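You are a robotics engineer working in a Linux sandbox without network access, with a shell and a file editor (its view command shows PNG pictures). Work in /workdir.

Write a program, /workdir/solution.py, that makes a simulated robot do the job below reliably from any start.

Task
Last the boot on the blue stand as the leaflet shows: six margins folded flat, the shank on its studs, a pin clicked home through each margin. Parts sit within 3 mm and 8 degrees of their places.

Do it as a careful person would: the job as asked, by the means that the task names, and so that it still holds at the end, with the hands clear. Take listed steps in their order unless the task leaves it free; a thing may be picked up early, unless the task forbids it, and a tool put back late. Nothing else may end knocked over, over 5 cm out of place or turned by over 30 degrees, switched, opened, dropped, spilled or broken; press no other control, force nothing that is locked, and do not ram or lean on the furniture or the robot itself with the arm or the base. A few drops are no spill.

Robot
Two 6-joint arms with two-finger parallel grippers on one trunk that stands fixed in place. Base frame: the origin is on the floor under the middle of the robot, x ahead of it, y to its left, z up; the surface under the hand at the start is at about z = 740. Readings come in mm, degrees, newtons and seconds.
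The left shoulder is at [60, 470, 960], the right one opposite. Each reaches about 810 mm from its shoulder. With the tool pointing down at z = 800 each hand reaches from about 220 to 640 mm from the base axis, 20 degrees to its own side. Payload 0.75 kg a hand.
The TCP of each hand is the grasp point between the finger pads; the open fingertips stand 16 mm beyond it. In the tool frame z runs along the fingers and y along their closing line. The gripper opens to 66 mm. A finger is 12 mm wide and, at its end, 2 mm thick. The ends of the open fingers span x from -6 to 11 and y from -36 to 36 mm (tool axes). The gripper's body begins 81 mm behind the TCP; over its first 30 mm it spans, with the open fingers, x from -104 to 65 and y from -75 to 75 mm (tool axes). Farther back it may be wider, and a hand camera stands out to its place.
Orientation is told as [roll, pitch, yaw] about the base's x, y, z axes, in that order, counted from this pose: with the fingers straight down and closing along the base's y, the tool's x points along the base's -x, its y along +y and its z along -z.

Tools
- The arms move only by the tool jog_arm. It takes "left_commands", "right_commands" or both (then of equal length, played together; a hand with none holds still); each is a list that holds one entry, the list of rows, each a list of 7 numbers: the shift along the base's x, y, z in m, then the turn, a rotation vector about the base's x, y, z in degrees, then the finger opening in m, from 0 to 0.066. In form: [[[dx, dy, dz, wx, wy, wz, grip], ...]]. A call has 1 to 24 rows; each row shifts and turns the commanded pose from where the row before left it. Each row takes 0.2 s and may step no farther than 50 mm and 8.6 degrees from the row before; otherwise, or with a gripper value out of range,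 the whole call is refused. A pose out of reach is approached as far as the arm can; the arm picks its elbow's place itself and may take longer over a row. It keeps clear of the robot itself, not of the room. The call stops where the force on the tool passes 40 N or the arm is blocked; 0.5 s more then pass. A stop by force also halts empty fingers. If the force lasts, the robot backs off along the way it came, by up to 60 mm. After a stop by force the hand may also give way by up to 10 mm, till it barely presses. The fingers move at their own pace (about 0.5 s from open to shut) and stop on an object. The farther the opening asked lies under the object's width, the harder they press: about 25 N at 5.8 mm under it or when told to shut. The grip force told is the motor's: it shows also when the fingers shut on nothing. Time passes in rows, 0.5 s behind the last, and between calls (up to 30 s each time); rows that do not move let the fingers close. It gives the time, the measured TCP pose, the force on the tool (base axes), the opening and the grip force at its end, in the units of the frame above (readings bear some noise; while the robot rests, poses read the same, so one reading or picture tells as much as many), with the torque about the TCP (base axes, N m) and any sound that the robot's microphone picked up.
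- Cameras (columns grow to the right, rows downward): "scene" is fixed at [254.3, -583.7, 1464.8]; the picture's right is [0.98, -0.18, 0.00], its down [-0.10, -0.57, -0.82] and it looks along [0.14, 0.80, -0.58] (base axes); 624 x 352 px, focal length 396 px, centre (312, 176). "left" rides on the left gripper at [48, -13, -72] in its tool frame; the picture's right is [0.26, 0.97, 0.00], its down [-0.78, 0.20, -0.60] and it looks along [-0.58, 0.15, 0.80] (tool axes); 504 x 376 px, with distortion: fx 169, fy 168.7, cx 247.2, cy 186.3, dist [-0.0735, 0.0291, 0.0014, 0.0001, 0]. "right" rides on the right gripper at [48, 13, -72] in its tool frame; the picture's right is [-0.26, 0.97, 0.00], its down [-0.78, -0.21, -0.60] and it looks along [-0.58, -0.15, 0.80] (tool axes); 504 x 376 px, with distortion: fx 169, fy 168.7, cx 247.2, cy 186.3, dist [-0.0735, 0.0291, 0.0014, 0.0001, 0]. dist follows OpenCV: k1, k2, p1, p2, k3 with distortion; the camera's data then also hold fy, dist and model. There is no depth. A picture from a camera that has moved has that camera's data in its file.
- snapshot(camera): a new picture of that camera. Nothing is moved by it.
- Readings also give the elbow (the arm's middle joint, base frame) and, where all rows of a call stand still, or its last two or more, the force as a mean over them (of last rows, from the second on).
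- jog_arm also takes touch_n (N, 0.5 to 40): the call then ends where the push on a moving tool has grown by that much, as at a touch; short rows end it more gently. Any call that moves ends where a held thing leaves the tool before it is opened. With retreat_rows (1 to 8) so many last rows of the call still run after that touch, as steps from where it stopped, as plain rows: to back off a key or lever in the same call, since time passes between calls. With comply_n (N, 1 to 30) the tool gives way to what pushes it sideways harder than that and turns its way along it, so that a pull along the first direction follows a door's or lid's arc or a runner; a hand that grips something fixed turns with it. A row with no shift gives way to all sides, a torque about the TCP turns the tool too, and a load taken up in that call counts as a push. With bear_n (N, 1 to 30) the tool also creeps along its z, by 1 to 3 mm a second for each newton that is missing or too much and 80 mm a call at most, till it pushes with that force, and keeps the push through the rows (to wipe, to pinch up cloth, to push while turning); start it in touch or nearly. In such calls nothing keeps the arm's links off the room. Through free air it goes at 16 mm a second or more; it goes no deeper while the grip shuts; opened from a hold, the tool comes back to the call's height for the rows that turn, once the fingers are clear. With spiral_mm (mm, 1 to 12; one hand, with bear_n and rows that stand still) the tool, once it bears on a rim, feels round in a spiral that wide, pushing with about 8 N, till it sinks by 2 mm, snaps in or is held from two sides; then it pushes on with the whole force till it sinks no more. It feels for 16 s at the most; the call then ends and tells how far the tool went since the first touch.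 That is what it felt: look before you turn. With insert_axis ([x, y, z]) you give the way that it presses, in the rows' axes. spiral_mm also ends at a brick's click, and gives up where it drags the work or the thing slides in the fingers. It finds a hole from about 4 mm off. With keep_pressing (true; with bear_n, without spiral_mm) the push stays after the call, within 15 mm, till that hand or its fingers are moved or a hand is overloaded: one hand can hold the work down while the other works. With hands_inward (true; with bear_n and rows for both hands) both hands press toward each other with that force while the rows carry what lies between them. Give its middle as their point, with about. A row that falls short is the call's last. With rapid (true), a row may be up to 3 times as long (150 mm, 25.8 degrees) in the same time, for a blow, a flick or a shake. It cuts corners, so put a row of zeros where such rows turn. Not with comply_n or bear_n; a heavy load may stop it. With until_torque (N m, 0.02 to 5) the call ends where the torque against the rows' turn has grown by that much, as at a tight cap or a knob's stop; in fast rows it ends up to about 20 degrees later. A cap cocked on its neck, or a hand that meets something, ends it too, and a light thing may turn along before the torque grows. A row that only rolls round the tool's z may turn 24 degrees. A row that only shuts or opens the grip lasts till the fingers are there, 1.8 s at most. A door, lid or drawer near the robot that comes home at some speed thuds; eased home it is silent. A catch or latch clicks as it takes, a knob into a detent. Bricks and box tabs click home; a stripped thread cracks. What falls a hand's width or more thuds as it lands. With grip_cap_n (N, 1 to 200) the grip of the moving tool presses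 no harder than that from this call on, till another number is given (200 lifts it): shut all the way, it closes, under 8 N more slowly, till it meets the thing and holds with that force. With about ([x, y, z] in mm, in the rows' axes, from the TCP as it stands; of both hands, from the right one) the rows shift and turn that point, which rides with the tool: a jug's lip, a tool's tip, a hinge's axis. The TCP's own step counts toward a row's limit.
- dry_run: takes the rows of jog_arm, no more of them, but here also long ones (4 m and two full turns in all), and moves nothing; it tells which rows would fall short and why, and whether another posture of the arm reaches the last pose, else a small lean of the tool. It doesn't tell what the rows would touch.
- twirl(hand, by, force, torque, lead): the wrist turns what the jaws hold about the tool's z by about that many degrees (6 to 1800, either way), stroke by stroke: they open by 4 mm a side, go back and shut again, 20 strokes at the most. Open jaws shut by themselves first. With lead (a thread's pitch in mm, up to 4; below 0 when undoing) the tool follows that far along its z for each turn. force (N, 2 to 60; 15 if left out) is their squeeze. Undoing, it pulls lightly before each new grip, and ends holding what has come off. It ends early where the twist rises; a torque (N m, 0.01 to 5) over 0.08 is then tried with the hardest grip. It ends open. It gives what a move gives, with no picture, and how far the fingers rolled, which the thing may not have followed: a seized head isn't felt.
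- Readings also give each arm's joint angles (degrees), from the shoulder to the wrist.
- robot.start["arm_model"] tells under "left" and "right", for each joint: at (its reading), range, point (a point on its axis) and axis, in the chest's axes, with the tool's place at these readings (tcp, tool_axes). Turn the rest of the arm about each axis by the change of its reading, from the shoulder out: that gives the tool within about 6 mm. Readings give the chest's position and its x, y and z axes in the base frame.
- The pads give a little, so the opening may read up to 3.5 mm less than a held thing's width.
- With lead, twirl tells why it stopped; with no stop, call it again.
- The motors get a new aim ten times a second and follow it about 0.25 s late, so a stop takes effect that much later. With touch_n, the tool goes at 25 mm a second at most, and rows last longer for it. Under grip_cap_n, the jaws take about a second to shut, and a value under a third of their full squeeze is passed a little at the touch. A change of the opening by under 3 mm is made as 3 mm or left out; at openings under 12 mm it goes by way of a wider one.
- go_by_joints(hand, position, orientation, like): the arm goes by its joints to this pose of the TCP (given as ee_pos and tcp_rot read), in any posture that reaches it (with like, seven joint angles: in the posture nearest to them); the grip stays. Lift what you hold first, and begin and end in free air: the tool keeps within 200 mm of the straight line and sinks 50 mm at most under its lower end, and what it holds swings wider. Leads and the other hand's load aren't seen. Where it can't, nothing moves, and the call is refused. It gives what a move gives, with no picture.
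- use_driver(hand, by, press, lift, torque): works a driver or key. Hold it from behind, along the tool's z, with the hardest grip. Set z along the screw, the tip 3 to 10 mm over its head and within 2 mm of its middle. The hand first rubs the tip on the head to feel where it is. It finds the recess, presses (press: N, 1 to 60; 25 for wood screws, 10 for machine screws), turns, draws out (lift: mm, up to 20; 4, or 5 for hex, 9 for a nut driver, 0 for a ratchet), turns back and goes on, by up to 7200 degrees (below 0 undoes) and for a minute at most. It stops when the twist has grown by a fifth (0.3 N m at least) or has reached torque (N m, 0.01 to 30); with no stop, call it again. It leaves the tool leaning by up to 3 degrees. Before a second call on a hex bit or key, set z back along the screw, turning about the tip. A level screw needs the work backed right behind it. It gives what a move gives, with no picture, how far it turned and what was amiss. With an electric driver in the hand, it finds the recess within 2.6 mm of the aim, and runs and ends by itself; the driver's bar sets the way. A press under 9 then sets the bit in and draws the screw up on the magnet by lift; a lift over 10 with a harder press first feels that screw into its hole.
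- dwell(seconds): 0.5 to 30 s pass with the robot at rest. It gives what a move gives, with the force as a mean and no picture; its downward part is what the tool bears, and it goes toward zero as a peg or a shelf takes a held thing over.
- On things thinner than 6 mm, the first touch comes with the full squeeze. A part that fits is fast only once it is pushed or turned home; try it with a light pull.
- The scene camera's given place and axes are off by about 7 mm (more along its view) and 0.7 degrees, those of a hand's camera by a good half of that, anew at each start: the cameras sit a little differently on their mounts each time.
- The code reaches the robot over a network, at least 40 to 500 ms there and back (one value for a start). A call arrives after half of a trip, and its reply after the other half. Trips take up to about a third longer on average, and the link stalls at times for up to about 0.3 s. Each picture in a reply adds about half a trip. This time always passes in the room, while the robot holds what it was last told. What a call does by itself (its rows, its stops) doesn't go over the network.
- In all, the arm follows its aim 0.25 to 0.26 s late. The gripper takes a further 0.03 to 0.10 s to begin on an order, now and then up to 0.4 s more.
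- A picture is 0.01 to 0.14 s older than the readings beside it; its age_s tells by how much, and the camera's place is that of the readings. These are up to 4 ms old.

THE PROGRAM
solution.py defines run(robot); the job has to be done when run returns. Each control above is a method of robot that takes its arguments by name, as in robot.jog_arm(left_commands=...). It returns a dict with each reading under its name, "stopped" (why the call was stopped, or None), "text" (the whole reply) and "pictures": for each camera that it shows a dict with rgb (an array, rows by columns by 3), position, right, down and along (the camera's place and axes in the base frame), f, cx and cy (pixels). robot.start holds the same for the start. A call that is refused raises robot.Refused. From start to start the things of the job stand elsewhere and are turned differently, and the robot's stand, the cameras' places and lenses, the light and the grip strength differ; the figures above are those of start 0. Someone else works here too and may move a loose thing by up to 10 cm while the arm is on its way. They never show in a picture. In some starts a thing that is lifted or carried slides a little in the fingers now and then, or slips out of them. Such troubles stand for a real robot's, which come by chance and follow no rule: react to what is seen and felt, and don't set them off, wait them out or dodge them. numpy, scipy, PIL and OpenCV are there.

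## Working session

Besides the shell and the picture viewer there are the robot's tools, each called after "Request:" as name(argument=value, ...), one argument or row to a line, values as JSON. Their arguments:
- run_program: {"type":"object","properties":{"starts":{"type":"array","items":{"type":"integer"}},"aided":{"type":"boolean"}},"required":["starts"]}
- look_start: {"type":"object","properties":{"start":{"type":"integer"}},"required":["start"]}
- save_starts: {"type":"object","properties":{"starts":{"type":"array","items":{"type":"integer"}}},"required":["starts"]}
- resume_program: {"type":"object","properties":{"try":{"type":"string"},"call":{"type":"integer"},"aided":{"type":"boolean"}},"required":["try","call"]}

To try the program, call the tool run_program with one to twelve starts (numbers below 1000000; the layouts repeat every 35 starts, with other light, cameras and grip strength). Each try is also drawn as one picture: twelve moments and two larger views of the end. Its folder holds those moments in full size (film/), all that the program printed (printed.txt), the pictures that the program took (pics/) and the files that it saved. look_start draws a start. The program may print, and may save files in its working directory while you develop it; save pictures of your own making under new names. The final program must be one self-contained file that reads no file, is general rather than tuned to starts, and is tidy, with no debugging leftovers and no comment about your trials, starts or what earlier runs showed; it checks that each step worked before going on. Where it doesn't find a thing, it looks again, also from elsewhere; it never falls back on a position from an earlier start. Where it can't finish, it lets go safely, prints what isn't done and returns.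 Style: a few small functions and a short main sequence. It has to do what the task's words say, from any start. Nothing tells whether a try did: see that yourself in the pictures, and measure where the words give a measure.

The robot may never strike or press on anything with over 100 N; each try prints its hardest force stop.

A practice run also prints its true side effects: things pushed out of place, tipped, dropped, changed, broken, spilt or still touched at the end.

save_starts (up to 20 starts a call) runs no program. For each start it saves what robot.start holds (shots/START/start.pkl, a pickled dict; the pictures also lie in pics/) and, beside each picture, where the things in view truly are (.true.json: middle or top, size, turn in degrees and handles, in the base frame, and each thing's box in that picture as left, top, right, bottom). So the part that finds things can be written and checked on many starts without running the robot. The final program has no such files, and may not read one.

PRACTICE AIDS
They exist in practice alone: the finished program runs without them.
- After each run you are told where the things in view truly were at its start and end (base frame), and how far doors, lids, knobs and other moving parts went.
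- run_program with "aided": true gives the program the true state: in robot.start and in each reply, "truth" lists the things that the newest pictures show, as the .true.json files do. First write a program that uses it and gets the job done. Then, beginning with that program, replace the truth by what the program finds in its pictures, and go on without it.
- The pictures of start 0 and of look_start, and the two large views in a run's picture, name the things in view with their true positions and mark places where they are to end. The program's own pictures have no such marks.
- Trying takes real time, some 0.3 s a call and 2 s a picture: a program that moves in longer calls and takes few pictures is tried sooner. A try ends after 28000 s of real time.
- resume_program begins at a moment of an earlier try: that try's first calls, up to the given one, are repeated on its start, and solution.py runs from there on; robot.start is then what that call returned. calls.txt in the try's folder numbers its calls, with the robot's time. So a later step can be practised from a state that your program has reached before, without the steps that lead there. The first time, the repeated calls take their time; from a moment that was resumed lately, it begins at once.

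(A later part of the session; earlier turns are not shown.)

```bash
cd /workdir && cat src/p1_arm.py src/p2_room.py
```

```text
"""Last the boot: fold six margins, set the shank on its studs, click six pins home.

Lengths are in mm, angles in degrees, forces in N. The arms first calibrate themselves with
their hand cameras; everything is then looked at again just before it is touched.
"""
from collections import namedtuple
from heapq import heappop, heappush
from itertools import combinations, product

import cv2
import numpy as np
from scipy import linalg, ndimage, optimize

RAD = np.pi / 180
ORIGIN, UP = np.zeros(3), np.array([0, 0, 1.])
# Heights: of the table, of a pin in the block's tray, of the shank on its rails and of the insole.
TABLE, TRAY, RAILS, SOLE = 740., 752., 762., 916.


class Trouble(Exception):
    """A step did not come off."""


# ---------------------------------------------------------------- geometry

def rx(a):
    c, s = np.cos(a * RAD), np.sin(a * RAD)
    return np.array([[1, 0, 0], [0, c, -s], [0, s, c]])


def ry(a):
    c, s = np.cos(a * RAD), np.sin(a * RAD)
    return np.array([[c, 0, s], [0, 1, 0], [-s, 0, c]])


def rz(a):
    c, s = np.cos(a * RAD), np.sin(a * RAD)
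    return np.array([[c, -s, 0], [s, c, 0], [0, 0, 1]])


def turn(vector):
    return cv2.Rodrigues(np.asarray(vector, float) * RAD)[0]


def rotvec(R):
    return cv2.Rodrigues(R)[0].ravel() / RAD


def norm(v):
    return np.linalg.norm(v, axis=-1)


def unit(v):
    return np.asarray(v, float) / norm(v)[..., None]


def bearing(v):
    return np.arctan2(v[1], v[0]) / RAD


def attitude(heading, tilt):
    """Tool axes with a level closing line; tilt > 0 leans the fingertips ahead, camera side low."""
    return rz(heading) @ ry(-tilt) @ np.diag([-1., 1., -1.])


class Pose(namedtuple('Pose', 'at axes')):
    """A place and three axes (the columns). A part's first axis runs along it, a pin's to its point."""

    def __call__(self, local):
        return self.at + np.asarray(local, float) @ self.axes.T

    def __mul__(self, other):
        return Pose(self(other.at), self.axes @ other.axes)

    def inverse(self):
        return Pose(-self.at @ self.axes, self.axes.T)

    def moved(self, shift):
        return Pose(self.at + shift, self.axes)


# ---------------------------------------------------------------- the arms

SHOULDER = {'left': np.array([60, 470, 960.]), 'right': np.array([60, -470, 960.])}
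UPPER, BEND, FORE, HAND = 305.94, 11.31, 300., 199.8
FLANGE = np.array([[0, 0, 1.], [0, 1, 0], [-1, 0, 0]])
LOW, HIGH = np.array([[-170, -100, 8, -160, 8, -168.], [170, 70, 150, 160, 120, 168.]])
SOFT = np.array([0.5, 0.26, 0.15, 1., 0.3, 1.])      # degrees that each joint gives per N m
TIP = np.array([3.4, 0, 16.])                        # middle of the fingers' ends, tool frame
TIP_EDGE = np.array([4.9, 0, 0])                     # from there to a fingertip's corner


def chain(shoulder, q):
    """The tool's pose, and a point and the direction of each joint's axis."""
    waist = rz(q[0])
    forearm = waist @ ry(q[1] + q[2] - 90)
    rolled = forearm @ rx(q[3])
    axes = rolled @ ry(q[4]) @ rx(q[5]) @ FLANGE
    elbow = shoulder + UPPER * (waist @ ry(q[1] + BEND))[:, 2]
    wrist = elbow + FORE * forearm[:, 0]
    return (Pose(wrist + HAND * axes[:, 2], axes), np.array([shoulder, shoulder, elbow, wrist, wrist, wrist]),
            np.array([UP, waist[:, 1], waist[:, 1], forearm[:, 0], rolled[:, 1], axes[:, 2]]))


def jacobian(q, point=(0, 0, 0)):
    tool, places, axes = chain(ORIGIN, q)
    return np.vstack([np.cross(axes, tool(point) - places).T * RAD, axes.T])


def joints_for(shoulder, tool):
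    """Joint angles for a tool pose; None if it is out of reach."""
    w = tool([0, 0, -HAND]) - shoulder
    d = norm(w)
    if not 120 < d < UPPER + FORE - 6:
        return None
    waist = bearing(w)
    upper = (np.arctan2(norm(w[:2]), w[2]) - np.arccos((UPPER**2 + d**2 - FORE**2) / (2 * UPPER * d))) / RAD - BEND
    elbow = np.arccos((d**2 - UPPER**2 - FORE**2) / (2 * UPPER * FORE)) / RAD + BEND
    M = (rz(waist) @ ry(upper + elbow - 90)).T @ tool.axes @ FLANGE.T
    q = np.array([waist, upper, elbow, bearing([-M[2, 0], M[1, 0]]),
                  np.arccos(np.clip(M[0, 0], -1, 1)) / RAD, bearing([M[0, 2], M[0, 1]])])
    return q if (q > LOW).all() and (q < HIGH).all() else None


def slack(q):
    """How far each joint's aim lies from where it rests, and its play in friction to either side."""
    tool, places, _ = chain(ORIGIN, q)
    load = 9.81e-3 * norm((0.74 * places[2] + 1.21 * places[3] + 76 * tool.axes[:, 2])[:2])
    return (np.array([0, -0.05 - 0.13 * load, -0.1, 0, 0, 0]),
            np.array([0.13, 0.5 + 0.08 * load, 0.45, 0.17, 0.24, 0.13]))


def corner(tool):
    """The lower corner of the fingers' ends, tool frame."""
    return TIP - np.sign(tool.axes[2, 0]) * TIP_EDGE


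def placed(point, at, axes):
    """The tool pose with these axes that has this point of the tool at that place."""
    return Pose(at - axes @ point, axes)


class Arm:
    """One arm. `error` is its calibration: joint offsets, the camera's shift and turn, the shoulder's shift."""

    def __init__(self, robot, side):
        self.robot, self.side = robot, side
        self.error, self.opening, self.way = np.zeros(15), 66., np.zeros(6)
        self.kind, self.held = None, None        # what it carries, and that part's pose in the tool frame
        self.clicks, self.greys = 0, []          # the clicks heard, the middle colours of its pictures
        self.read(robot.start)
        self.aim = self.raw + slack(self.raw)[0]
        picture = robot.start['pictures'][side]
        U, _, V = np.linalg.svd(np.array([picture['right'], picture['down'], picture['along']]).T)
        self.mount = Pose(np.array([48.4, -12.6 if side == 'left' else 12.6, -72.4]), self.tool.axes.T @ U @ V)

    @property
    def q(self):
        return self.raw + self.error[:6]

    @property
    def shoulder(self):
        return SHOULDER[self.side] + self.error[12:]

    @property
    def tool(self):
        return chain(self.shoulder, self.q)[0]

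    def read(self, reply):
        side = self.side
        q = np.delete(reply[side + '_joint angles'], 2) * ([-1, 1, 1, -1, 1, -1] if side == 'left' else 1)
        tool, J = chain(SHOULDER[side], q)[0], jacobian(q)
        roll, pitch, yaw = reply[side + '_tcp_rot']
        axes = rz(yaw) @ ry(pitch) @ rx(roll) @ attitude(0, 0)
        miss = np.r_[reply[side + '_ee_pos'] - tool.at, rotvec(axes @ tool.axes.T)]
        self.raw = q + np.linalg.solve(J.T @ J + np.eye(6), J.T @ miss)
        self.width = reply[side + '_gripper_width']
        text = reply.get('text', '')
        self.stopped = reply.get('stopped') or 'out of reach' in text
        self.clicks += 'heard: snap' in text

    def send(self, aims, hold=0):
        """Lead the motors through these joint aims, then stand still for some rows."""
        rows, last = [], chain(ORIGIN, self.aim)[0]
        for aim in aims:
            tool = chain(ORIGIN, aim)[0]
            shift, spin = tool.at - last.at, rotvec(tool.axes @ last.axes.T)
            n = int(max(norm(shift) / 48, norm(spin) / 8.3)) + 1
            rows += [[*map(float, shift / n / 1000), *map(float, spin / n), self.opening / 1000]] * n
            last, self.aim = tool, aim
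        rows += [[0.] * 6 + [self.opening / 1000]] * hold
        for first in range(0, len(rows), 24):
            self.read(self.robot.jog_arm(**{self.side + '_commands': [rows[first:first + 24]]}))
            if self.stopped:
                self.aim = self.raw.copy()
                return

    def follow(self, path, hold=0, touching=False):
        """Go through these joint angles, aiming ahead of each joint by its sag and friction."""
        before, reached, aim, aims = self.q, self.q, self.aim, []
        for q in path:
            sag, play = slack(q)
            moves = np.abs(q - reached) > 0.05
            self.way = np.where(moves, np.sign(q - reached), self.way)
            reached = np.where(moves, q, reached)
            aim = np.where(moves, q - self.error[:6] + sag + self.way * play, aim)
            aims.append(aim)
        self.send(aims, hold)
        if not touching and not self.stopped:
            sag, play = slack(self.q)
            lead = self.aim - self.raw - sag
            usual = np.where(np.abs(self.q - before) > 0.15, self.way * play, lead.clip(-play, play))
            self.aim = self.aim - 0.7 * (lead - usual)

    def joints(self, tool):
        q = joints_for(self.shoulder, tool)
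        if q is None:
            raise Trouble('the %s arm does not reach that far' % self.side)
        return q

    def glide(self, goal, step=6., touching=False):
        """Go to a tool pose along a straight line. A stretched arm's friction may stop it on the way."""
        for _ in range(3):
            start = self.tool.at
            n = int(norm(goal.at - start) / step) + 1
            self.follow([self.joints(Pose(start + (goal.at - start) * k / n, goal.axes)) for k in range(1, n + 1)],
                        touching=touching)
            if touching or not self.stopped:
                return
        raise Trouble('the %s hand is held up' % self.side)

    def nudge(self, point, at, touching=False):
        """Bring a point of the tool a few mm on, sparing the stiff joints a change of direction."""
        J, miss = jacobian(self.q, point)[:3], at - self.tool(point)
        ease = np.array([1, 0.15, 0.5, 1.5, 2, 0.3])
        for _ in range(2):
            step = ease * (J.T @ np.linalg.solve(J @ np.diag(ease) @ J.T + 0.02 * np.eye(3), miss))
            ease = ease * np.where(step * self.way < 0, [0.6, 0.05, 0.2, 0.7, 0.6, 1], 1)
        self.follow([self.q + step], touching=touching)

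    def settle(self, goal, point=TIP, within=0.5):
        """Bring a point of the tool to where it is in the goal pose, in free air. Asks less with each try."""
        q, stops = self.joints(goal), 0
        for count in range(10):
            miss, askew = norm(goal(point) - self.tool(point)), norm(rotvec(goal.axes @ self.tool.axes.T))
            if miss > 4 or askew > 1.6:
                self.follow([q])
            elif miss > within + 0.025 * count ** 2:
                self.nudge(point, goal(point))
            else:
                return
            stops += bool(self.stopped)
            if stops > 1:
                raise Trouble('the %s hand is held up' % self.side)

    def press(self, force, point, ahead=0.5):
        """Push with a point of the tool, and go on by `ahead` if what it touches gives way."""
        J = jacobian(self.q, point)
        sag, play = slack(self.q)
        step = np.linalg.solve(J.T @ J + 1e-3 * np.eye(6), J[:3].T @ unit(force))
        self.way = np.sign(step)
        aim = self.raw + sag + (step / 0.03).clip(-1, 1) * play + step * ahead + SOFT * (J[:3].T @ force) / RAD / 1000
        self.send([(self.aim + aim) / 2, aim], hold=1)

    def touch(self, point, force=6.):
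        """Let a point of the tool sink till it rests on something. Gives its height there."""
        for _ in range(6):
            height = self.tool(point)[2]
            self.press(-force * UP, point, ahead=1.)
            if height - self.tool(point)[2] < 0.4:
                break
        return self.tool(point)[2]

    def relax(self):
        self.send([self.raw + slack(self.raw)[0]], hold=1)

    def rise(self, height=30):
        """Ease off and go straight up."""
        self.relax()
        self.glide(self.tool.moved(height * UP), step=min(12, height / 2))

    def grip(self, opening):
        if opening != self.opening:
            self.opening = float(opening)
            self.send([], hold=3)

    def snap(self):
        return View(self, self.robot.snapshot(camera=self.side)['pictures'][self.side])


# ---------------------------------------------------------------- keeping clear of things

# Balls that cover the gripper: x, y, z in the tool frame, radius, and the gap to keep.
HAND_BALLS = np.array([[-78, 0, -112, 30, 12], [-95, 0, -135, 32, 12], [-45, 0, -125, 28, 12], [0, 50, -100, 26, 12],
                       [0, -50, -100, 26, 12], [0, 0, -105, 35, 12], [46, 0, -88, 21, 12], [0, 0, -150, 35, 15]])
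FINGER_BALLS = np.array([[0.8, 1, 13, 2.2, 1.5], [6, 1, 13, 2.2, 1.5], [3, 3, 4, 5, 2], [2, 8, -12, 10, 4],
                         [0, 15, -40, 18, 8], [0, 20, -68, 23, 10]])
# Boxes: low corner, high corner, rounding. The boot, its stand and the neighbouring workplaces are told from
# the middle of the sole, toe to -y; the pin block from the middle of the shank on its rails, x along the shank.
STAND_BOXES = [([-46, -135, -66], [46, 112, 1], 20), ([-40, -10, -176], [40, 115, -40], 25),
               ([-9, -101, -176], [9, -83, -50], 9), ([-48, -150, -186], [48, 120, -167], 0),
               ([-150, -1000, -186], [150, -462, -160], 0), ([-35, -880, -186], [35, -660, -40], 0),
               ([-250, 270, -186], [300, 800, -100], 0)]
UPRIGHT_BOX = ([-42, -80, -10], [42, 80, 24], 4)
BLOCK_BOXES = [([-52, -120, -32], [52, -48, -2], 0), ([-52, -48, -32], [52, 30, -16], 0),
               ([-35, -27, -22], [-27, 27, -2], 0), ([27, -27, -22], [35, 27, -2], 0)]
# The robot's own platform, its mast and the feet of its arms, in the base frame.
BODY_BOXES = [([-400, -700, 765], [186, 700, 842], 0), ([-200, -70, 800], [70, 70, 1600], 20),
              ([-30, 380, 700], [150, 560, 1030], 80), ([-30, -560, 700], [150, -380, 1030], 80)]
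PIN_BOX = ([-9, -9, -7], [9, 9, 7], 6)


class Room:
    """The two arms and what is known of the table."""

    def __init__(self, robot):
        self.left, self.right = self.arms = Arm(robot, 'left'), Arm(robot, 'right')
        self.boot, self.block, self.shank = None, None, None
        self.pins, self.pinned = [], []      # the loose pins' places, the numbers of the holes that have a pin
        self.folded, self.seated = False, False
        self.rounds, self.gatherings = 0, 0  # how often a step was begun anew, and how often a far pin was gone for
        self.tried, self.mishaps = [], []    # places where a pin was gone for, tool poses at which a grip went wrong

    def other(self, arm):
        return self.right if arm is self.left else self.left

    def obstacles(self, but=None, arm=None):
        """A function that tells how far points are from all things except the pin at `but`, and from this arm."""
        boxes = [(Pose(ORIGIN, np.eye(3)), box) for box in BODY_BOXES]
        boxes += [(self.boot, box) for box in STAND_BOXES + [UPRIGHT_BOX] * (not self.folded)] if self.boot else []
        boxes += [(self.block, box) for box in BLOCK_BOXES] if self.block else []
        pins = self.pins + [self.boot(DOTS[k] + 17 * UP) for k in self.pinned]
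        boxes += [(Pose(pin, np.eye(3)), PIN_BOX) for pin in pins if but is None or norm(pin - but) > 14]
        if arm:
            middles, radii, wanted = balls(arm, arm.q, arm.width)
            boxes += [(Pose(at, np.eye(3)), ([-r] * 3, [r] * 3, r)) for at, r in zip(middles, radii + 2 * wanted)]
        foot = max([self.boot.at[0] + 115] + [pin[0] + 45 for pin in self.pins]) if self.boot else 560
        middle = np.array([pose(np.add(low, high) / 2) for pose, (low, high, _) in boxes])
        axes = np.array([pose.axes for pose, _ in boxes])
        half = np.array([[np.subtract(high, low) / 2 - rounding] for _, (low, high, rounding) in boxes])
        rounding = np.array([box[2:] for _, box in boxes])

        def distance(points):
            height = points[:, 2] - TABLE
            leaflet = np.maximum(0.86 * (foot - points[:, 0]) + 0.51 * height, height - 270)
            out = np.abs((points - middle[:, None]) @ axes) - half
            to_boxes = norm(np.maximum(out, 0)) + np.minimum(out.max(2), 0) - rounding
            return np.vstack([height, leaflet, to_boxes]).min(0)
        return distance

    def overhang(self, point):
        """How far a point is too near the table's front edge for a thing that may fall."""
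        return max(0., self.boot.at[0] - 165 - point[0])


def balls(arm, q, opening):
    """Middles, radii and wanted gaps of the balls that cover hand and forearm."""
    tool, places, _ = chain(arm.shoulder, q)
    finger = FINGER_BALLS + [0, opening / 2, 0, 0, 0]
    table = np.vstack([finger, finger * [1, -1, 1, 1, 1], HAND_BALLS])
    forearm = np.linspace(places[3], places[2], 7)
    return np.vstack([tool(table[:, :3]), forearm]), np.r_[table[:, 3], [33] * 7], np.r_[table[:, 4], [15] * 7]


def stretch(arm, tool):
    return norm(tool([0, 0, -HAND]) - arm.shoulder)


def strain(arm, tool, distance, opening, margin=0.):
    """How awkward a tool pose is: stretched, near a joint's end or near an obstacle. inf if impossible."""
    q = joints_for(arm.shoulder, tool)
    if q is None:
        return np.inf
    middles, radii, wanted = balls(arm, q, opening)
    gaps = distance(middles) - radii
    if gaps.min() < margin - 3:
        return np.inf
    return ((max(0, stretch(arm, tool) - 520) / 25) ** 2 + (max(0, 30 - q[4]) / 8) ** 2 + (max(0, abs(q[3]) - 100) / 15) ** 2
            + ((np.maximum(0, 8 - np.minimum(q - LOW, HIGH - q)) / 3) ** 2).sum()
            + 4 * (np.maximum(0, 1 - (gaps - margin) / wanted) ** 2).sum())


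def cheapest(options, trouble):
    """The option with the lowest cost, which is its first entry."""
    best = min(options, key=lambda option: option[0], default=[np.inf])
    if best[0] == np.inf:
        raise Trouble(trouble)
    return best


def lifted(arm, q):
    """Postures over and round this one, drawn in as far as is needed, to pass things by."""
    tool = chain(arm.shoulder, q)[0]
    inward = unit((arm.shoulder - tool.at) * [1, 1, 0])
    found = [np.r_[q[0], -15, 95, q[3:]], np.r_[q[0], -15, 95, 0, 90, q[5]]]
    for rise, pull, aside in ((50, 0, 0), (110, 0, 0), (190, 0, 0), (20, 70, 0), (120, 90, 0), (240, 60, 0), (40, 0, 40), (40, 0, -40)):
        options = (tool.moved([pull + more, aside, rise] @ np.array([inward, np.cross(UP, inward), UP])) for more in (0, 12, 25, 50, 90))
        found += [joints_for(arm.shoulder, pose) for pose in options if stretch(arm, pose) < max(565, stretch(arm, tool))][:1]
    return [q for q in found if q is not None]


def steps(a, b):
    """Joint angles from a to b, a row's worth apart."""
    start, end = chain(ORIGIN, a)[0], chain(ORIGIN, b)[0]
    n = int(max(np.abs(b - a).max() / 6, norm(end.at - start.at) / 28, norm(rotvec(end.axes @ start.axes.T)) / 6)) + 1
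    return list(np.linspace(a, b, n + 1)[1:])


def route(arm, room, goal):
    """The cheapest clear way to these joint angles, by way of other postures where that is better."""
    distance = room.obstacles(arm=room.other(arm))
    stops = [arm.q, goal] + lifted(arm, arm.q) + lifted(arm, goal)

    def gap(q):
        middles, radii, _ = balls(arm, q, max(arm.width, arm.opening))
        load = distance((chain(arm.shoulder, q)[0] * arm.held)(arm.kind.ends)).min() - 3 if arm.held else np.inf
        return min((distance(middles) - radii).min(), load)
    least = min(5, gap(arm.q) - 3, gap(goal) - 3)

    def risk(path):
        gaps = np.array([gap(q) for q in path])
        overhang = sum(room.overhang(chain(arm.shoulder, q)[0].at) for q in path) if arm.held else 0
        return np.inf if gaps.min() < least else ((np.maximum(0, 30 - gaps) / 5) ** 2).sum() + overhang / 10
    queue, done = [(0, 0, False, (0, 0))], set()
    while queue:
        guess, cost, checked, way = heappop(queue)
        if way[-1] in done or cost == np.inf:
            continue
        if not checked:
            more = risk(steps(stops[way[-2]], stops[way[-1]]))
            heappush(queue, (guess + more, cost + more, True, way))
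        elif way[-1] == 1:
            path = [q for i, j in zip(way[1:], way[2:]) for q in steps(stops[i], stops[j])]
            before = path[-2] if len(path) > 1 else arm.q
            return path[:-1] + [before + (goal - before) * part for part in (0.55, 0.87, 1)]
        else:
            done.add(way[-1])
            for k in set(range(len(stops))) - done:
                further = cost + len(steps(stops[way[-1]], stops[k])) + 3
                heappush(queue, (further + len(steps(stops[k], goal)), further, False, way + (k,)))
    raise Trouble('the %s arm finds no clear way' % arm.side)


def drive(arm, room, tool):
    goal = arm.joints(tool)
    for _ in range(4):
        arm.follow(route(arm, room, goal), hold=1)
        if not arm.stopped and norm(arm.tool.at - tool.at) < 15:
            return
    raise Trouble('the %s arm is held up on its way' % arm.side)


def park(arm, room):
    home = Pose(arm.shoulder + [230, 0, 90], attitude(0, 0))
    if norm(arm.tool.at - home.at) > 40:
        drive(arm, room, home)


def travel(arm, room, tool):
    """Take the tool to a pose through free air, with the other arm out of the way."""
    park(room.other(arm), room)
    drive(arm, room, tool)
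```

```bash
cd /workdir && cat src/p3_see.py src/p5_find.py
```

```text
# ---------------------------------------------------------------- seeing

SIGHT = np.array([-0.26, 0, 0.966])      # the middle of the camera's free view past the fingers, tool frame
# The insole's holes (near toe to heel, far toe to heel), the tack in its toe and its studs, told like the boot's boxes.
DOTS = np.array([[-29.1, -52.8, 0], [-23.8, 0.2, 0], [-19.7, 52.7, 0], [27.4, -52.9, 0], [24.1, 0.1, 0],
                 [20.5, 52.6, 0], [0.6, -91.4, -1], [0.23, -14.4, 3], [0.45, 52.6, 3]])


class View:
    """A hand camera's picture, scaled so that the table is a middle grey. Its place follows the arm's calibration."""

    def __init__(self, arm, picture):
        self.arm, self.raw, rgb = arm, arm.raw.copy(), np.asarray(picture['rgb'], np.float32)
        arm.greys.append(np.median(rgb[:len(rgb) // 2], (0, 1)))
        self.rgb = np.float32(rgb * 115 / np.median(arm.greys, 0).clip(1))
        self.lens = np.array([[picture['f'], 0, picture['cx'] - 0.5],
                              [0, picture.get('fy', picture['f']), picture['cy'] - 0.5], [0, 0, 1]])
        self.dist = np.array(picture.get('dist', np.zeros(5)), float)

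    def camera(self, error=None):
        error, mount = self.arm.error if error is None else error, self.arm.mount
        tool = chain(SHOULDER[self.arm.side] + error[12:], self.raw + error[:6])[0]
        return tool * Pose(mount.at + error[6:9], mount.axes @ turn(error[9:12]))

    def rays(self, pixels):
        """Directions in the camera's frame, scaled to a depth of 1."""
        seen = (np.reshape(pixels, (-1, 2)) - self.lens[:2, 2]) / np.diag(self.lens)[:2]
        flat = seen
        for _ in range(12):
            flat = flat + seen - self.distorted(flat)
        return np.c_[flat, np.ones(len(flat))]

    def distorted(self, flat):
        k1, k2, p1, p2, k3 = self.dist
        x, y = flat[..., 0], flat[..., 1]
        r = np.minimum(x * x + y * y, 4.5)
        gain = 1 + r * (k1 + r * (k2 + r * k3))
        return np.stack([x * gain + 2 * p1 * x * y + p2 * (r + 2 * x * x), y * gain + p1 * (r + 2 * y * y) + 2 * p2 * x * y], -1)

    def flat(self, points):
        local = self.camera().inverse()(points)
        return local[..., :2] / np.maximum(local[..., 2:], 1e-3)

    def pixels(self, points):
        return self.distorted(self.flat(points)) * np.diag(self.lens)[:2] + self.lens[:2, 2]

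    def colours(self, points):
        """The picture's colours at these places (rows by columns by 3); black outside it."""
        pixels = self.pixels(points).clip(-9, 9999).astype(np.float32)
        return cv2.remap(self.rgb, pixels[..., 0], pixels[..., 1], cv2.INTER_LINEAR)

    def on_level(self, rays, height):
        camera = self.camera()
        rays = rays @ camera.axes.T
        return camera.at + rays * ((height - camera.at[2]) / np.minimum(rays[:, 2:], -1e-3))


def level_grid(middle, half, cell):
    """Places on a level rectangle, rows along x."""
    x, y = (np.arange(-h, h + cell, cell) for h in half)
    return middle + np.stack(np.meshgrid(x, y, [0.], indexing='ij'), -1)[:, :, 0]


def dark_dots(view):
    """Rays to the small dark dots on white ground."""
    grey = view.rgb.mean(2)
    ground = cv2.morphologyEx(grey, cv2.MORPH_CLOSE, cv2.getStructuringElement(cv2.MORPH_ELLIPSE, (9, 9)))
    darkest = (grey == cv2.erode(grey, np.ones((5, 5)))) & (grey < 0.86 * ground) & (ground > 120)
    found = []
    for row, column in np.argwhere(darkest[7:-7, 7:-7]):
        patch = grey[row:row + 15, column:column + 15]
        shade = 0.4 * patch[7, 7] + 0.6 * ground[row + 7, column + 7] - patch
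        labels, _ = ndimage.label(shade > 0, np.ones((3, 3)))
        dot = labels == labels[7, 7]
        if dot.sum() == dot[1:-1, 1:-1].sum():
            found.append(np.add(ndimage.center_of_mass(shade * dot), [row, column])[::-1])
    return view.rays(found)


Blob = namedtuple('Blob', 'view ray size outline')


def redness(colours):
    red, green, blue = np.moveaxis(colours, -1, 0)
    return np.minimum(red - green, red - 2 * green + blue)


def red_blobs(view):
    """The whole red patches: the ray to the middle, the solid angle and the outline at a depth of 1."""
    chroma = redness(view.rgb)
    labels, _ = ndimage.label(ndimage.binary_dilation(cv2.blur(chroma / (view.rgb[..., 0] + 20), (2, 2)) > 0.3))
    found = []
    for k, box in enumerate(ndimage.find_objects(labels), 1):
        if any(s.start < 2 or s.stop > n - 2 or s.stop - s.start > 130 for s, n in zip(box, labels.shape)):
            continue
        box = tuple(slice(s.start - 2, s.stop + 2) for s in box)
        patch = chroma[box] * ndimage.binary_dilation(labels[box] == k)
        cover = patch / np.maximum(cv2.dilate(patch, np.ones((5, 5))), 0.3 * patch.max() + 1)
        mask = cv2.resize(cover, None, fx=6, fy=6, interpolation=cv2.INTER_LINEAR) > 0.5
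        contours = cv2.findContours(mask.astype(np.uint8), cv2.RETR_EXTERNAL, cv2.CHAIN_APPROX_SIMPLE)[0]
        if mask.sum() < 36 * 5:
            continue
        hull = cv2.convexHull(max(contours, key=cv2.contourArea))[:, 0]
        outline = view.rays((hull + 0.5) / 6 - 0.5 + [box[1].start, box[0].start])[:, :2]
        m = cv2.moments((outline * 100).astype(np.float32))
        if m['m00'] > 0:
            ray = np.array([m['m10'] / m['m00'] / 100, m['m01'] / m['m00'] / 100, 1])
            found.append(Blob(view, ray, m['m00'] / 1e4 / norm(ray) ** 3, outline))
    return found


def pin_sized(blob, point):
    return 70 < blob.size * norm(point - blob.view.camera().at) ** 2 < 380


def triangulate(views):
    """The places of the pins that two or more of these pictures agree on, the surest first."""
    blobs = [blob for view in views for blob in red_blobs(view)]
    eyes = np.array([blob.view.camera().at for blob in blobs])
    rays = np.array([unit(blob.view.camera().axes @ blob.ray) for blob in blobs])

    def meeting(ids):
        across = np.eye(3) - rays[ids, :, None] * rays[ids, None]
        return np.linalg.solve(across.sum(0) + 1e-9 * np.eye(3), np.einsum('nij,nj->i', across, eyes[ids]))

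    def witnesses(point):
        miss = norm(np.cross(point - eyes, rays)) / (3 + 0.012 * norm(point - eyes))
        return [(k, miss[k]) for k in np.flatnonzero(miss < 1) if pin_sized(blobs[k], point)]
    options = []
    for i, j in combinations(range(len(blobs)), 2):
        if blobs[i].view is not blobs[j].view and rays[i] @ rays[j] < 0.99:
            point = meeting([i, j])
            if -8 < point[2] - TABLE < 40 or 0 < point[2] - SOLE < 25:
                seen = witnesses(point)
                options.append((sum(1.5 - miss for _, miss in seen) - abs(point[2] - TABLE - 6) / 400, [k for k, _ in seen]))
    pins, used = [], set()
    for _, ids in sorted(options, reverse=True):
        if len({blobs[k].view for k in ids}) >= 2 and not used & set(ids):
            used |= set(ids)
            point = meeting(ids)
            if all(norm(point - other) > 14 for other in pins):
                pins.append(point)
    return pins


def viewpoint(arm, room, target, far, prefer, margin=20.):
    """The cost and the pose of a clear place for the tool that shows the target from about that far."""
    distance, best = room.obstacles(but=target), (np.inf, None)
    for heading, tilt, farther in product(range(-180, 180, 20), range(-30, 61, 10), (1, 1.4, 2)):
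        tool = placed(arm.mount.at + far * farther * SIGHT, target, attitude(heading, tilt))
        cost = prefer(tool) + 8 * (farther - 1)
        if cost < best[0]:
            line = np.linspace(target, tool(arm.mount.at), 16)[3:]
            cost += strain(arm, tool, distance, 66, margin) + 3 * np.maximum(0, 1 - distance(line) / 12).sum()
            best = min(best, (cost, tool), key=lambda option: option[0])
    return best


def look(arm, room, target, far, prefer, margin=20.):
    _, tool = cheapest([viewpoint(arm, room, target, far, prefer, margin)], 'the %s camera gets no view' % arm.side)
    arm.opening = 66.
    travel(arm, room, tool)
    return arm.snap()


def held_like(heading, tilt):
    return lambda tool: (norm(rotvec(tool.axes @ attitude(heading, tilt).T)) / 14) ** 2


def from_above(target, earlier):
    """Prefer steep views that differ from the earlier ones."""
    sights = np.array([unit(target - view.camera().at) for view in earlier]).reshape(-1, 3)

    def prefer(tool):
        sight = tool.axes @ SIGHT
        return 12 * (1 + sight[2]) + 25 * (np.maximum(0, 0.7 - norm(sights - sight)) ** 2).sum()
    return prefer


# ---------------------------------------------------------------- finding the parts

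# Places on the table, told from the boot, with the hand's heading and tilt for a wide look at them.
OVERVIEWS = {'left': [(100, -90, -80, 20), (-120, 80, -40, 0), (-120, -60, -10, 0), (-130, -200, -70, 0), (20, -300, -40, 20),
                      (-60, -370, -10, 20)],
             'right': [(-110, -380, 10, 0), (40, -340, 40, 15), (-100, -220, 70, 10), (90, -200, 70, 30)]}
RIMS = np.array([[x, 5.7 * np.cos(a * RAD), 5.7 * np.sin(a * RAD)] for x in (-9.6, 9.6) for a in range(0, 360, 15)])
SPOKES = np.array([rz(a)[:2, 0] for a in range(0, 360, 20)]).T
SQUARE = np.array([rz(a)[:2, 0] / np.abs(rz(a)[:2, 0]).max() for a in range(0, 360, 6)])


def overviews(arm, room):
    swing = np.sin(np.array([1.3, 2.2, 4.1]) * room.rounds)
    for x, y, heading, tilt in OVERVIEWS[arm.side]:
        target = room.boot([x + 30 * swing[0], y + 50 * swing[1], TABLE - SOLE])
        yield look(arm, room, target, 290, held_like(heading + 25 * swing[2], tilt), 35)


def loose_pins(room, views):
    """The places of the pins that are in no hole of the boot, the surest first."""
    def loose(at):
        x, y, _ = room.boot.inverse()(at)
        return -240 < x < 240 and -560 < y < 260 and all(norm(at - room.boot(DOTS[k] + 13 * UP)) > 10 for k in room.pinned)
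    return [at for at in triangulate(views) if loose(at)][:6 - len(room.pinned)]


def blob_at(view, point, within):
    """The red patch nearest to the line of sight to a pin, in a list of one or none."""
    camera = view.camera()

    def miss(blob):
        return norm(np.cross(point - camera.at, unit(camera.axes @ blob.ray)))
    return sorted((blob for blob in red_blobs(view) if miss(blob) < within and pin_sized(blob, point)), key=miss)[:1]


def outline_miss(blob, pin):
    """How a patch differs from the outline of this pin's head: by a shift at a depth of 1, and in shape, in pixels."""
    miss = (blob.outline @ SPOKES).max(0) - (blob.view.flat(pin(RIMS)) @ SPOKES).max(0)
    shift = SPOKES @ miss * 2 / len(miss)
    return shift, (miss - shift @ SPOKES - 0.9 * miss.mean()) * blob.view.lens[0, 0]


def in_tray(pin):
    """Whether a pin lies in the block's tray, whose wall hides its lower side and leaves the fingers little room."""
    return -1 < pin.at[2] - TRAY < 6 and abs(pin.axes[2, 0]) < 0.3


def fit_pin(blobs, at):
    """The pose of the pin's head that fits these patches best, and how many pixels it misses their shape by."""
    def pose(x):
        return Pose(x[:3], rz(x[3]) @ ry(x[4]))

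    def misses(x):
        shifts, shapes = zip(*(outline_miss(blob, pose(x)) for blob in blobs))
        return np.r_[np.ravel(shapes), np.ravel(shifts) * 250, (x[:3] - at) / 20, np.sin(2 * x[4] * RAD) * 2]
    fit = min((optimize.least_squares(misses, np.r_[at, start], loss='soft_l1', f_scale=0.5, x_scale=[1, 1, 1, 5, 5], ftol=1e-4,
                                      max_nfev=30) for start in ((0, 0), (45, 0), (90, 0), (135, 0), (0, 85))), key=lambda fit: fit.cost)
    pin = pose(fit.x)
    if in_tray(pin):
        pin = pose(np.r_[fit.x[:2], TRAY, fit.x[3], 0])
    elif abs(pin.axes[2, 0]) < 0.15:
        pin = pose(np.r_[fit.x[:4], 0])
    return pin, np.abs(fit.fun[:len(blobs) * SPOKES.shape[1]]).mean()


def shaft(view, pin):
    """How plainly a thin bright or dark line stands out from the head along its first axis."""
    sight = unit(pin.at - view.camera().at)
    away = pin.axes[:, 0] @ sight
    hidden = 11.5 + 6 * max(away, 0) / np.sqrt(1.001 - away ** 2)
    if hidden > 17 or away < -0.75:
        return 0.
    line = pin(np.outer(np.linspace(hidden, 19, 8), [1, 0, 0]))
    strip = view.colours(line + np.arange(-4, 4.1, 0.5)[:, None, None] * unit(np.cross(pin.axes[:, 0], sight)))
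    shade = np.log(strip.mean((1, 2)) + 20)
    steps_up = np.array([shade[5:-5] - shade[:-10], shade[5:-5] - shade[10:]])
    return max(0., steps_up.min(0).max(), (-steps_up).min(0).max())


def spot_pin(view, pin, axes):
    """The pin's pose as this one picture corrects it, along the first two of these axes."""
    plane = Pose(pin.at, axes)
    eye, rims = plane.inverse()(view.camera().at), (plane.inverse() * pin)(RIMS)
    shadow = (rims + (rims - eye) * rims[:, 2:] / (eye[2] - rims[:, 2:]))[:, 1::-1]
    pattern = cv2.fillConvexPoly(np.zeros((241, 241), np.float32), cv2.convexHull(np.int32(4 * shadow + 120.5)), 1)
    pattern -= cv2.blur(pattern, (21, 21))
    colours = view.colours(plane(level_grid(ORIGIN, (38, 38), 0.25)))
    red = (redness(colours) / (colours[..., 0] + 20)).clip(0, 0.6)
    _, score, _, (column, row) = cv2.minMaxLoc(cv2.matchTemplate(red, pattern, cv2.TM_CCORR))
    if score < 0.03 * np.abs(pattern).sum() or min(row, column, 64 - row, 64 - column) < 2:
        raise Trouble('the pin is not where it was')
    return Pose(plane([row / 4 - 8, column / 4 - 8, 0]), pin.axes)


def block_outline(grow):
    """Points round the block's foot and round its top."""
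    x, y = (SQUARE * [52 + grow, 75 + grow] + [0, -45]).T
    return np.vstack([np.c_[x, y, np.full(len(x), -22)], np.c_[x, y, np.where(y < -48, -2, -16)]])


def woodiness(colours):
    return (-np.diff(colours).max(-1) / (colours[..., 0] + 20) / 0.15).clip(0, 1)


def spot_block(views, block):
    """The block's pose as these pictures correct it, if they show enough of its outline."""
    seen = block
    for step in (6, 2, 0.7):
        poses = [seen * Pose(step * np.array([x, y, 0]), rz(0.6 * step * spin)) for x, y, spin in product(range(-4, 5), repeat=3)]
        inner, outer = (np.array([pose(outline) for pose in poses]) for outline in (block_outline(-step - 1), block_outline(step + 1)))
        scores = np.mean([woodiness(view.colours(inner)) - woodiness(view.colours(outer)) for view in views], (0, 2))
        seen = poses[scores.argmax()]
    return seen if scores.max() > 0.18 else block


def nearer_arm(room, at):
    """The arm that gets the easier close look at a place; the left one if there is little in it."""
    return min(room.arms, key=lambda arm: viewpoint(arm, room, at, 115, from_above(at, []), 15)[0] + 2 * (arm is room.right))


def locate_pin(room, at):
    """Look at a pin from near till its pose is plain, and which end is its point."""
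    arm, views, blobs = nearer_arm(room, at), [], []
    for _ in range(5):
        views.append(look(arm, room, at, 115, from_above(at, views), 15))
        blobs += blob_at(views[-1], at, 12)
        if len(views) - len(blobs) > 1:
            break
        if len(blobs) > 1:
            pin, miss = fit_pin(blobs, at)
            ways = [pin, pin * Pose(ORIGIN, rz(180))]
            ahead, behind = (sum(shaft(blob.view, way) for blob in blobs) + 0.2 * (way.axes[2, 0] < -0.8) for way in ways)
            if miss < 1 and abs(ahead - behind) > 0.12 / (len(blobs) - 1) + 0.3 * min(ahead, behind):
                room.block = room.block and spot_block(views, room.block)
                return ways[int(behind > ahead)]
    raise Trouble('a pin is not plain to see')


def edge_field(views, plane, half, cell):
    """The edges that these pictures show on a plane (strength by cos and sin of twice their angle), and the tint."""
    grid, total, weights = plane(level_grid(ORIGIN, half, cell)), 0, 1e-12
    for view in views:
        image = np.sqrt(view.colours(grid))
        slope = ((cv2.Sobel(image, -1, 0, 1) + 1j * cv2.Sobel(image, -1, 1, 0)) ** 2).sum(2) / (8 * cell) ** 2
        edge = slope / (np.abs(slope) + 0.25 * np.sqrt(np.abs(slope)) + 1e-9)
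        lit = cv2.blur(image.max(2), (int(20 / cell) | 1,) * 2).clip(0, 10)
        weight = (lit ** 6 / norm(grid - view.camera().at) ** 3)[..., None]
        total = total + weight * np.dstack([edge.real, edge.imag, np.ptp(image, axis=2) / (image.max(2) + 1)])
        weights = weights + weight
    return np.float32(total / (weights + 0.002))


def shank_score(field, cell):
    """How plainly a shank shows at each cell of an edge field, lying along its rows' direction."""
    def mean(layer, x, y, length, width):
        blurred = cv2.blur(layer, (int(width / cell) | 1, int(length / cell) | 1))
        return cv2.warpAffine(blurred, np.float32([[1, 0, -y / cell], [0, 1, -x / cell]]), blurred.shape[::-1])
    crosswise, tint = field
    sides = [-mean(crosswise, x, y, 40, 0) for x in (-22, 22) for y in (-6.5, 6.5)]
    caps = [mean(crosswise, x, 0, 0, 7) for x in (-47.6, 47.6)]
    holes = [mean(crosswise, x, 0, 0, 2) for x in (-35.6, -31.4, 31.4, 35.6)]
    beyond = [-mean(crosswise, x, y, 8, 0) for x in (-55, 55) for y in (-6.5, 6.5)]
    score = np.mean(sides, 0) + np.min(sides, 0) + np.mean(caps, 0) + np.mean(holes, 0) - np.mean(beyond, 0).clip(0)
    return score * (1 - 3 * mean(tint, 0, 0, 84, 8)).clip(0)


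def best_shank(views, plane, reach, cell, rises=(0,), spins=(0,)):
    """The score and the pose of the likeliest shank within reach of a plane's middle, at these heights and turns."""
    half, options = cell * np.ceil((norm(np.array(reach)) + 64) / cell), []
    places = level_grid(ORIGIN, (half, half), cell)
    for rise in rises:
        field = edge_field(views, plane.moved(rise * UP), (half, half), cell)
        for spin in spins:
            spun = places @ rz(spin).T
            turned = cv2.remap(field, *np.float32((spun[..., 1::-1] + half) / cell).transpose(2, 0, 1), cv2.INTER_LINEAR)
            score = shank_score((turned[..., :2] @ np.float32(rz(2 * spin)[:2, 0]), turned[..., 2]), cell)
            score *= (np.abs(spun[..., :2]) <= reach).all(2)
            options.append((score.max(), plane.moved(rise * UP) * Pose(spun.reshape(-1, 3)[score.argmax()], rz(spin))))
    return max(options, key=lambda option: option[0])


def spot_shank(view, shank, axes):
    """The shank's pose as this one picture corrects it. In the fingers it may show too faintly for that."""
    score, seen = best_shank([view], Pose(shank.at, axes), (9, 4), 0.5)
    if score < 0.6 and not view.arm.held:
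        raise Trouble('the shank is not where it was')
    return seen if score > 1.2 else shank


def locate_shank(room, shank):
    """Look at the shank from near, for its exact pose."""
    arm, views = nearer_arm(room, shank.at), []
    for _ in range(2):
        views.append(look(arm, room, shank.at, 125, from_above(shank.at, views), 15))
    _, shank = best_shank(views, shank, (15, 15), 1., range(-4, 5, 2), range(-12, 13, 2))
    score, shank = best_shank(views, shank, (3, 3), 0.5, range(-2, 3), np.arange(-2, 2.1, 0.5))
    if score < 1.1:
        raise Trouble('the shank is not plain to see')
    return shank


def boot_views(room):
    for heading, tilt in ((-80, 5), (-10, 10), (-45, 35)):
        yield look(room.left, room, room.boot([0, 5, 0]), 140, held_like(heading, tilt), 15)


def survey(room, views):
    """Note where the loose pins lie, and the shank unless it is seated: on its rails, the table or the sole."""
    room.pins = loose_pins(room, views)
    if not room.seated:
        places = [([0, -130, RAILS - SOLE], (200, 330)), ([0, -130, TABLE + 2 - SOLE], (200, 360)), ([0, 0, 5], (30, 70))]
        score, room.shank = max((best_shank(views, Pose(room.boot(at), np.eye(3)), reach, 2., spins=range(-177, 0, 6))
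                                 for at, reach in places), key=lambda option: option[0])
        if score > 0.7 and abs(room.shank.at[2] - RAILS) < 1:
            room.block = room.shank
    room.block = room.block and spot_block(views, room.block)


def look_round(room):
    """Survey the table anew, from other places than the last time."""
    survey(room, [*boot_views(room), *overviews(room.left, room), *overviews(room.right, room)])
```

```bash
cd /workdir && cat src/p4_cal.py; cat dev/dry.py dev/off.py dev/sh.py dev/r20.py dev/track.py; ls runs | tail -30
```

```text
# ---------------------------------------------------------------- calibration

def pair_up(seen, mean, cov):
    """The likeliest pairs of seen and expected points, whose errors hang together by `cov`, and their log odds."""
    marks = np.arange(len(mean))

    def odds(mean, cov):
        own = cov.reshape(len(mean), 2, -1, 2)[marks, :, marks]
        miss = seen[:, None] - mean
        return -np.einsum('smi,mij,smj->sm', miss, np.linalg.inv(own), miss) / 2 - np.log(150 * np.sqrt(np.linalg.det(own)))

    def grown(i, j, mean, cov):
        total, pairs, gains = 0, [], odds(mean, cov)
        while not pairs or gains[i, j] > -2:
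            total, pairs, own = total + gains[i, j], pairs + [(i, j)], slice(2 * j, 2 * j + 2)
            pull = cov[:, own] @ np.linalg.inv(cov[own, own])
            mean, cov = mean + (pull @ (seen[i] - mean[j])).reshape(-1, 2), cov - 0.9999 * pull @ cov[own]
            gains = odds(mean, cov)
            gains[[i for i, _ in pairs]] = gains[:, [j for _, j in pairs]] = -np.inf
            i, j = np.unravel_index(gains.argmax(), gains.shape)
        return total, pairs
    return max((grown(i, j, mean, cov) for i, j in np.argwhere(odds(mean, cov) > -8)), default=(0, []))


class Calibration:
    """Fits the arms' errors, the boot's pose and the pins' places to all that the cameras saw of them."""
    SPREAD = [2.5, 1.5, 1.5, 2.5, 2.5, 2.5, 5, 5, 6, 0.5, 0.5, 0.5, 4, 4, 3]

    def __init__(self, room):
        self.room, self.sightings = room, []
        self.guess = self.x = np.r_[np.zeros(30), room.boot.at[:2], bearing(room.boot.axes[:, 0])]
        self.spread = np.r_[self.SPREAD, self.SPREAD, 20, 20, 5]
        self.cov = np.diag(self.spread ** 2)

    def add_pins(self, pins):
        for x, y, _ in pins:
            self.guess, self.x = np.r_[self.guess, x, y, TABLE + 6.2], np.r_[self.x, x, y, TABLE + 6.2]
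            self.spread = np.r_[self.spread, 8, 8, 1]
            self.cov = linalg.block_diag(self.cov, np.diag([9, 9, 9]))

    def expected(self, x, view, ids):
        """Where marks lie from a camera, and how vague their directions are. The insole's dots count first, then the pins."""
        marks = np.vstack([Pose(np.r_[x[30:32], SOLE], rz(x[32]))(DOTS), x[33:].reshape(-1, 3)])
        local = view.camera(x[:15] if view.arm is self.room.left else x[15:30]).inverse()(marks[ids])
        return unit(local), 0.0012 + np.where(ids < 7, 0.05, 0.3) / norm(local)

    def misses(self, x):
        out = []
        for view, rays, ids in self.sightings:
            expected, vague = self.expected(x, view, ids)
            out += list(((expected - rays) / vague[:, None]).ravel())
        return np.r_[(x - self.guess) / self.spread, out / (1 + np.square(out) / 4) ** 0.25]

    def sight(self, view, rays, ids, least):
        """Find these marks among a picture's rays and fit anew, if the log odds reach `least`. Gives how many were found."""
        expected, vague = self.expected(self.x, view, ids)
        slopes = optimize.approx_fprime(self.x, lambda x: self.expected(x, view, ids)[0][:, :2].ravel(), 1e-3)
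        cov = 2 * slopes @ self.cov @ slopes.T + np.diag(np.repeat(vague + 0.003, 2) ** 2)
        odds, pairs = pair_up(unit(rays)[:, :2], expected[:, :2] + 9 * (expected[:, 2:] < 0), cov)
        if odds < least:
            return 0
        self.sightings.append((view, unit(rays)[[i for i, _ in pairs]], ids[[j for _, j in pairs]]))
        fit = optimize.least_squares(self.misses, self.x, x_scale=self.spread, max_nfev=14, ftol=1e-3)
        room, self.x, self.cov = self.room, fit.x, np.linalg.inv(fit.jac.T @ fit.jac)
        room.left.error, room.right.error = fit.x[:30].reshape(2, 15)
        room.boot, room.pins = Pose(np.r_[fit.x[30:32], SOLE], rz(fit.x[32])), list(fit.x[33:].reshape(-1, 3))
        return len(pairs)

    def sight_dots(self, view):
        return self.sight(view, dark_dots(view), np.arange(len(DOTS)), 8)

    def sight_pins(self, view):
        rays = [blob.ray for blob in red_blobs(view) if pin_sized(blob, view.on_level(blob.ray[None], TABLE + 8)[0])]
        return self.sight(view, np.reshape(rays, (-1, 3)), len(DOTS) + np.arange(len(self.x) // 3 - 11), 2)


def find_boot(room):
    """Set the boot's rough pose from a picture of its white insole in the dark upper."""
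    cells = level_grid(ORIGIN, (60, 150), 3.)
    for at, heading in (([420, 220, 1100], 0), ([400, 80, 1080], -25), ([470, 330, 1090], -10)):
        travel(room.left, room, Pose(np.array(at, float), attitude(heading, 15)))
        grid = level_grid(np.array([470, at[1] - 30, SOLE]), (190, 360), 3.)
        grey, best = room.left.snap().colours(grid).mean(2), (0,)
        for yaw in range(-24, 25, 6):
            x, y, _ = np.moveaxis(cells @ rz(yaw), 2, 0)
            oval = (np.abs(x) / (29 - 0.05 * y)) ** 3 + (np.abs(y + 8) / 107) ** 3
            pattern = np.where(oval < 1, 1., np.where(oval < 3, -1., -0.2)).astype(np.float32)
            _, score, _, (column, row) = cv2.minMaxLoc(cv2.matchTemplate(grey, pattern, cv2.TM_CCOEFF_NORMED))
            best = max(best, (score, yaw, row, column))
        if best[0] > 0.5:
            room.boot = Pose(grid[best[2], best[3]] - cells[0, 0], rz(best[1]))
            return
    raise Trouble('the boot is not to be seen')


def calibrate_on_boot(room):
    """Find the boot and calibrate the left arm on its insole. Begins anew if the first pictures disagree."""
    holds = [(-50, 10), (0, 0), (-100, 20), (-140, -10), (-70, 40), (-20, -20), (50, -10), (40, 30), (10, 40),
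             (-30, 30), (-90, 0), (20, 15), (-40, -10), (-110, 30)]
    for first in range(3):
        room.left.error, room.boot, good = np.zeros(15), None, 0
        find_boot(room)
        calibration = Calibration(room)
        for count, hold in enumerate(holds[first:] + holds[:first]):
            far, margin = (165, 35) if good < 4 else (140, 12)
            good += calibration.sight_dots(look(room.left, room, room.boot([0, -10, 0]), far, held_like(*hold), margin)) > 0
            if good == 10 or count - good > 3:
                break
        if good > 7:
            return calibration
    raise Trouble('the holes in the insole are not to be seen')


def calibrate(room):
    """Calibrate the left arm on the boot, then both arms on the pins. Gives wide pictures of the table."""
    calibration = calibrate_on_boot(room)
    views = list(overviews(room.left, room))
    calibration.add_pins(loose_pins(room, views))
    if len(calibration.x) < 42:
        raise Trouble('too few pins are to be seen')
    for view in views:
        calibration.sight_pins(view)
    count = 0
    for view in overviews(room.right, room):
        count += calibration.sight_pins(view)
        views.append(view)
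    near = sorted(room.pins, key=lambda pin: norm(pin - [330, -200, TABLE]))[:2]
    for pin, hold in zip(near * 3, ((90, 20), (130, -10), (40, 40), (20, -20), (-30, 25), (-50, -10))):
        count += calibration.sight_pins(look(room.right, room, pin, 130 if count > 8 else 200, held_like(*hold), 25))
    if count < 12:
        raise Trouble('the right camera finds too few pins to calibrate on')
    return views


# dry run of the planning with a perfect fake robot
from off import *
from lay import layout
import time,json
class Rb: pass
def ghost(n):
    r=Rb(); r.start=pickle.load(open('/workdir/shots/%d/start.pkl'%n,'rb')); room=Room(r); l=layout(n)
    room.boot=Pose(l['B'].astype(float),np.eye(3)); room.folded=True
    if l['shank']: s=l['shank'][0]; room.shank=room.block=Pose(np.array(s['centre'],float),rz(s['yaw']))
    P=[Pose(np.array(t['centre'],float),rz(t['yaw'])@ry(90-t['tilt']))*Pose(np.array([-6.,0,0]),np.eye(3)) for t in l['pins']]
    room.pins=[p.at for p in P]
    return room,P
def att(t): return 'h%.0f t%.0f' % (bearing(np.cross(t.axes[:, 1], UP)), np.arcsin(np.clip(-t.axes[2, 0], -1, 1)) / RAD)
if __name__=='__main__':
  for n in map(int,sys.argv[1:]):
    room,P=ghost(n); out=[]; t=time.time()
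    for kind,p in [(SHANK,room.shank)]*(room.shank is not None)+[(PIN,p) for p in P]:
        try:
            c,arm,tool,ready=cheapest(grip_options(room,kind,p),'none'); s='%s%s %s %.0f'%(arm.side[0],'!' if ready else '',att(tool),c)
            if not ready and len(out)<2:
                arm.kind,arm.held=kind,in_hand(tool,p); c,t2=cheapest(laying_options(arm,room),'nolay'); s+=' lay %s %s %.0f'%((t2*arm.held).at[:2].round(),att(t2),c); arm.held=None
        except Trouble as e: s='%s %s'%(e,p.at.round())
        out.append(s)
    print(n,' | '.join(out),'%.0fs'%(time.time()-t))
# offline helpers: rebuild views from a try's log
import sys,pickle,glob; sys.path.insert(0,'/workdir/src')
from lib import *
import lib
np.set_printoptions(precision=2, suppress=True, linewidth=190)
class FakeArm:
    def __init__(s,side,mount,error): s.side,s.mount,s.error=side,Pose(*mount),np.r_[error,np.zeros(15-len(error))]; s.raw=np.zeros(6); s.greys=[]
def load(run,final=True):
    if not run.startswith('runs'): run=glob.glob('/workdir/runs/%s*'%run)[0]
    L=pickle.load(open(run+'/log.pkl','rb')); arms={}; V=[]
    for k,v in enumerate(L['views']):
        a=arms.setdefault(v['side'],FakeArm(v['side'],v['mount'],L['errors'][v['side']])); a.raw=v['raw']
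        p=dict(v['pic']); p['rgb']=cv2.imdecode(p['rgb'],1); w=View(a,p); w.k=k; w.log=v; V.append(w)
    return L,arms,V
def sheet(ims,cols,out='/workdir/v/a.png',scale=1):
    ims=[cv2.resize(np.clip(i,0,255).astype(np.uint8),None,fx=scale,fy=scale,interpolation=cv2.INTER_CUBIC if scale>1 else cv2.INTER_AREA) for i in ims]
    h=max(i.shape[0] for i in ims); w=max(i.shape[1] for i in ims); M=np.zeros((-(-len(ims)//cols)*h,cols*w,3),np.uint8)
    for k,i in enumerate(ims): M[k//cols*h:k//cols*h+i.shape[0],k%cols*w:k%cols*w+i.shape[1]]=i
    cv2.imwrite(out,M[...,::-1])
def tag(v,t=None):
    im=v.rgb.clip(0,255).astype(np.uint8); cv2.putText(im,str(v.k if t is None else t),(4,22),0,.7,(255,255,0),2); return im
from off import *
L,arms,V=load(sys.argv[1])
sheet([tag(V[int(k)]) for k in sys.argv[2:]],3 if len(sys.argv)>6 else 2,scale=1 if len(sys.argv)>6 else 1.4)
from r9 import *
CASES[117]=(579,19,90)
for n in (2,18,17,117,19):
    x,y,a=CASES[n]; room,P=ghost(n%100); p=Pose(np.array([x,y,746.]),rz(a))*Pose(np.array([-6.,0,0]),np.eye(3))
    room.pins=[q for q in room.pins if q[0]<540]+[p.at]
    arm=room.right; sh=room.shank
    o=min(grip_options(room,PIN,p),key=lambda o:o[0],default=None); print(n,far_pins(room),o and (o[0],o[1].side,att(o[2])))
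    tools = [grip_pose(SHANK, sh, half, -42).moved(39 * rz(half) @ sh.axes[:, 0] - 3 * UP) for half in (0, 180)]
    c,tool=cheapest(((strain(arm, tool.moved(6 * UP), room.obstacles(), 26), tool) for tool in tools),'x'); held=in_hand(tool,sh)
    end=max(held(SHANK.ends),key=lambda p:p[2]); t=time.time()
    O=sorted(stroke_options(room,p.at,end),key=lambda o:o[0])
    print('  ',[('%.0f'%c,att(t_),'behind %.0f'%norm((t_(end)-p.at)[:2]),(t_(end)+pull).round()[:2]) for c,t_,pull in O[:3]],time.time()-t)
import sys,pickle,glob,numpy as np
L=pickle.load(open(glob.glob('/workdir/runs/%s*'%sys.argv[1])[0]+'/log.pkl','rb'))
known=[]
for k,v in enumerate(L['views']):
    for t in v['truth'] or []:
        if 'lasting pin' in t['name'] or 'block' in t['name']:
            c=np.array(t['centre'])
            m=[e for e in known if e[0]==t['name'] and np.linalg.norm(e[1]-c)<3]
            if m: m[0][3]=(k,v['call'])
            else: known.append([t['name'],c,(k,v['call']),(k,v['call'])])
for e in known:
    if e[1][2]<790: print(*e)
032_start19
032_start72
032_start87
032_start88
033_start107
033_start122
033_start123
033_start124
033_start128
033_start93
034_start106
034_start114
034_start117
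034_start132
034_start133
034_start157
034_start159
034_start163
035_start168
035_start169
035_start177
035_start192
035_start194
035_start227
035_start238
035_start239
035_start262
035_start273
035_start297
035_start332
```

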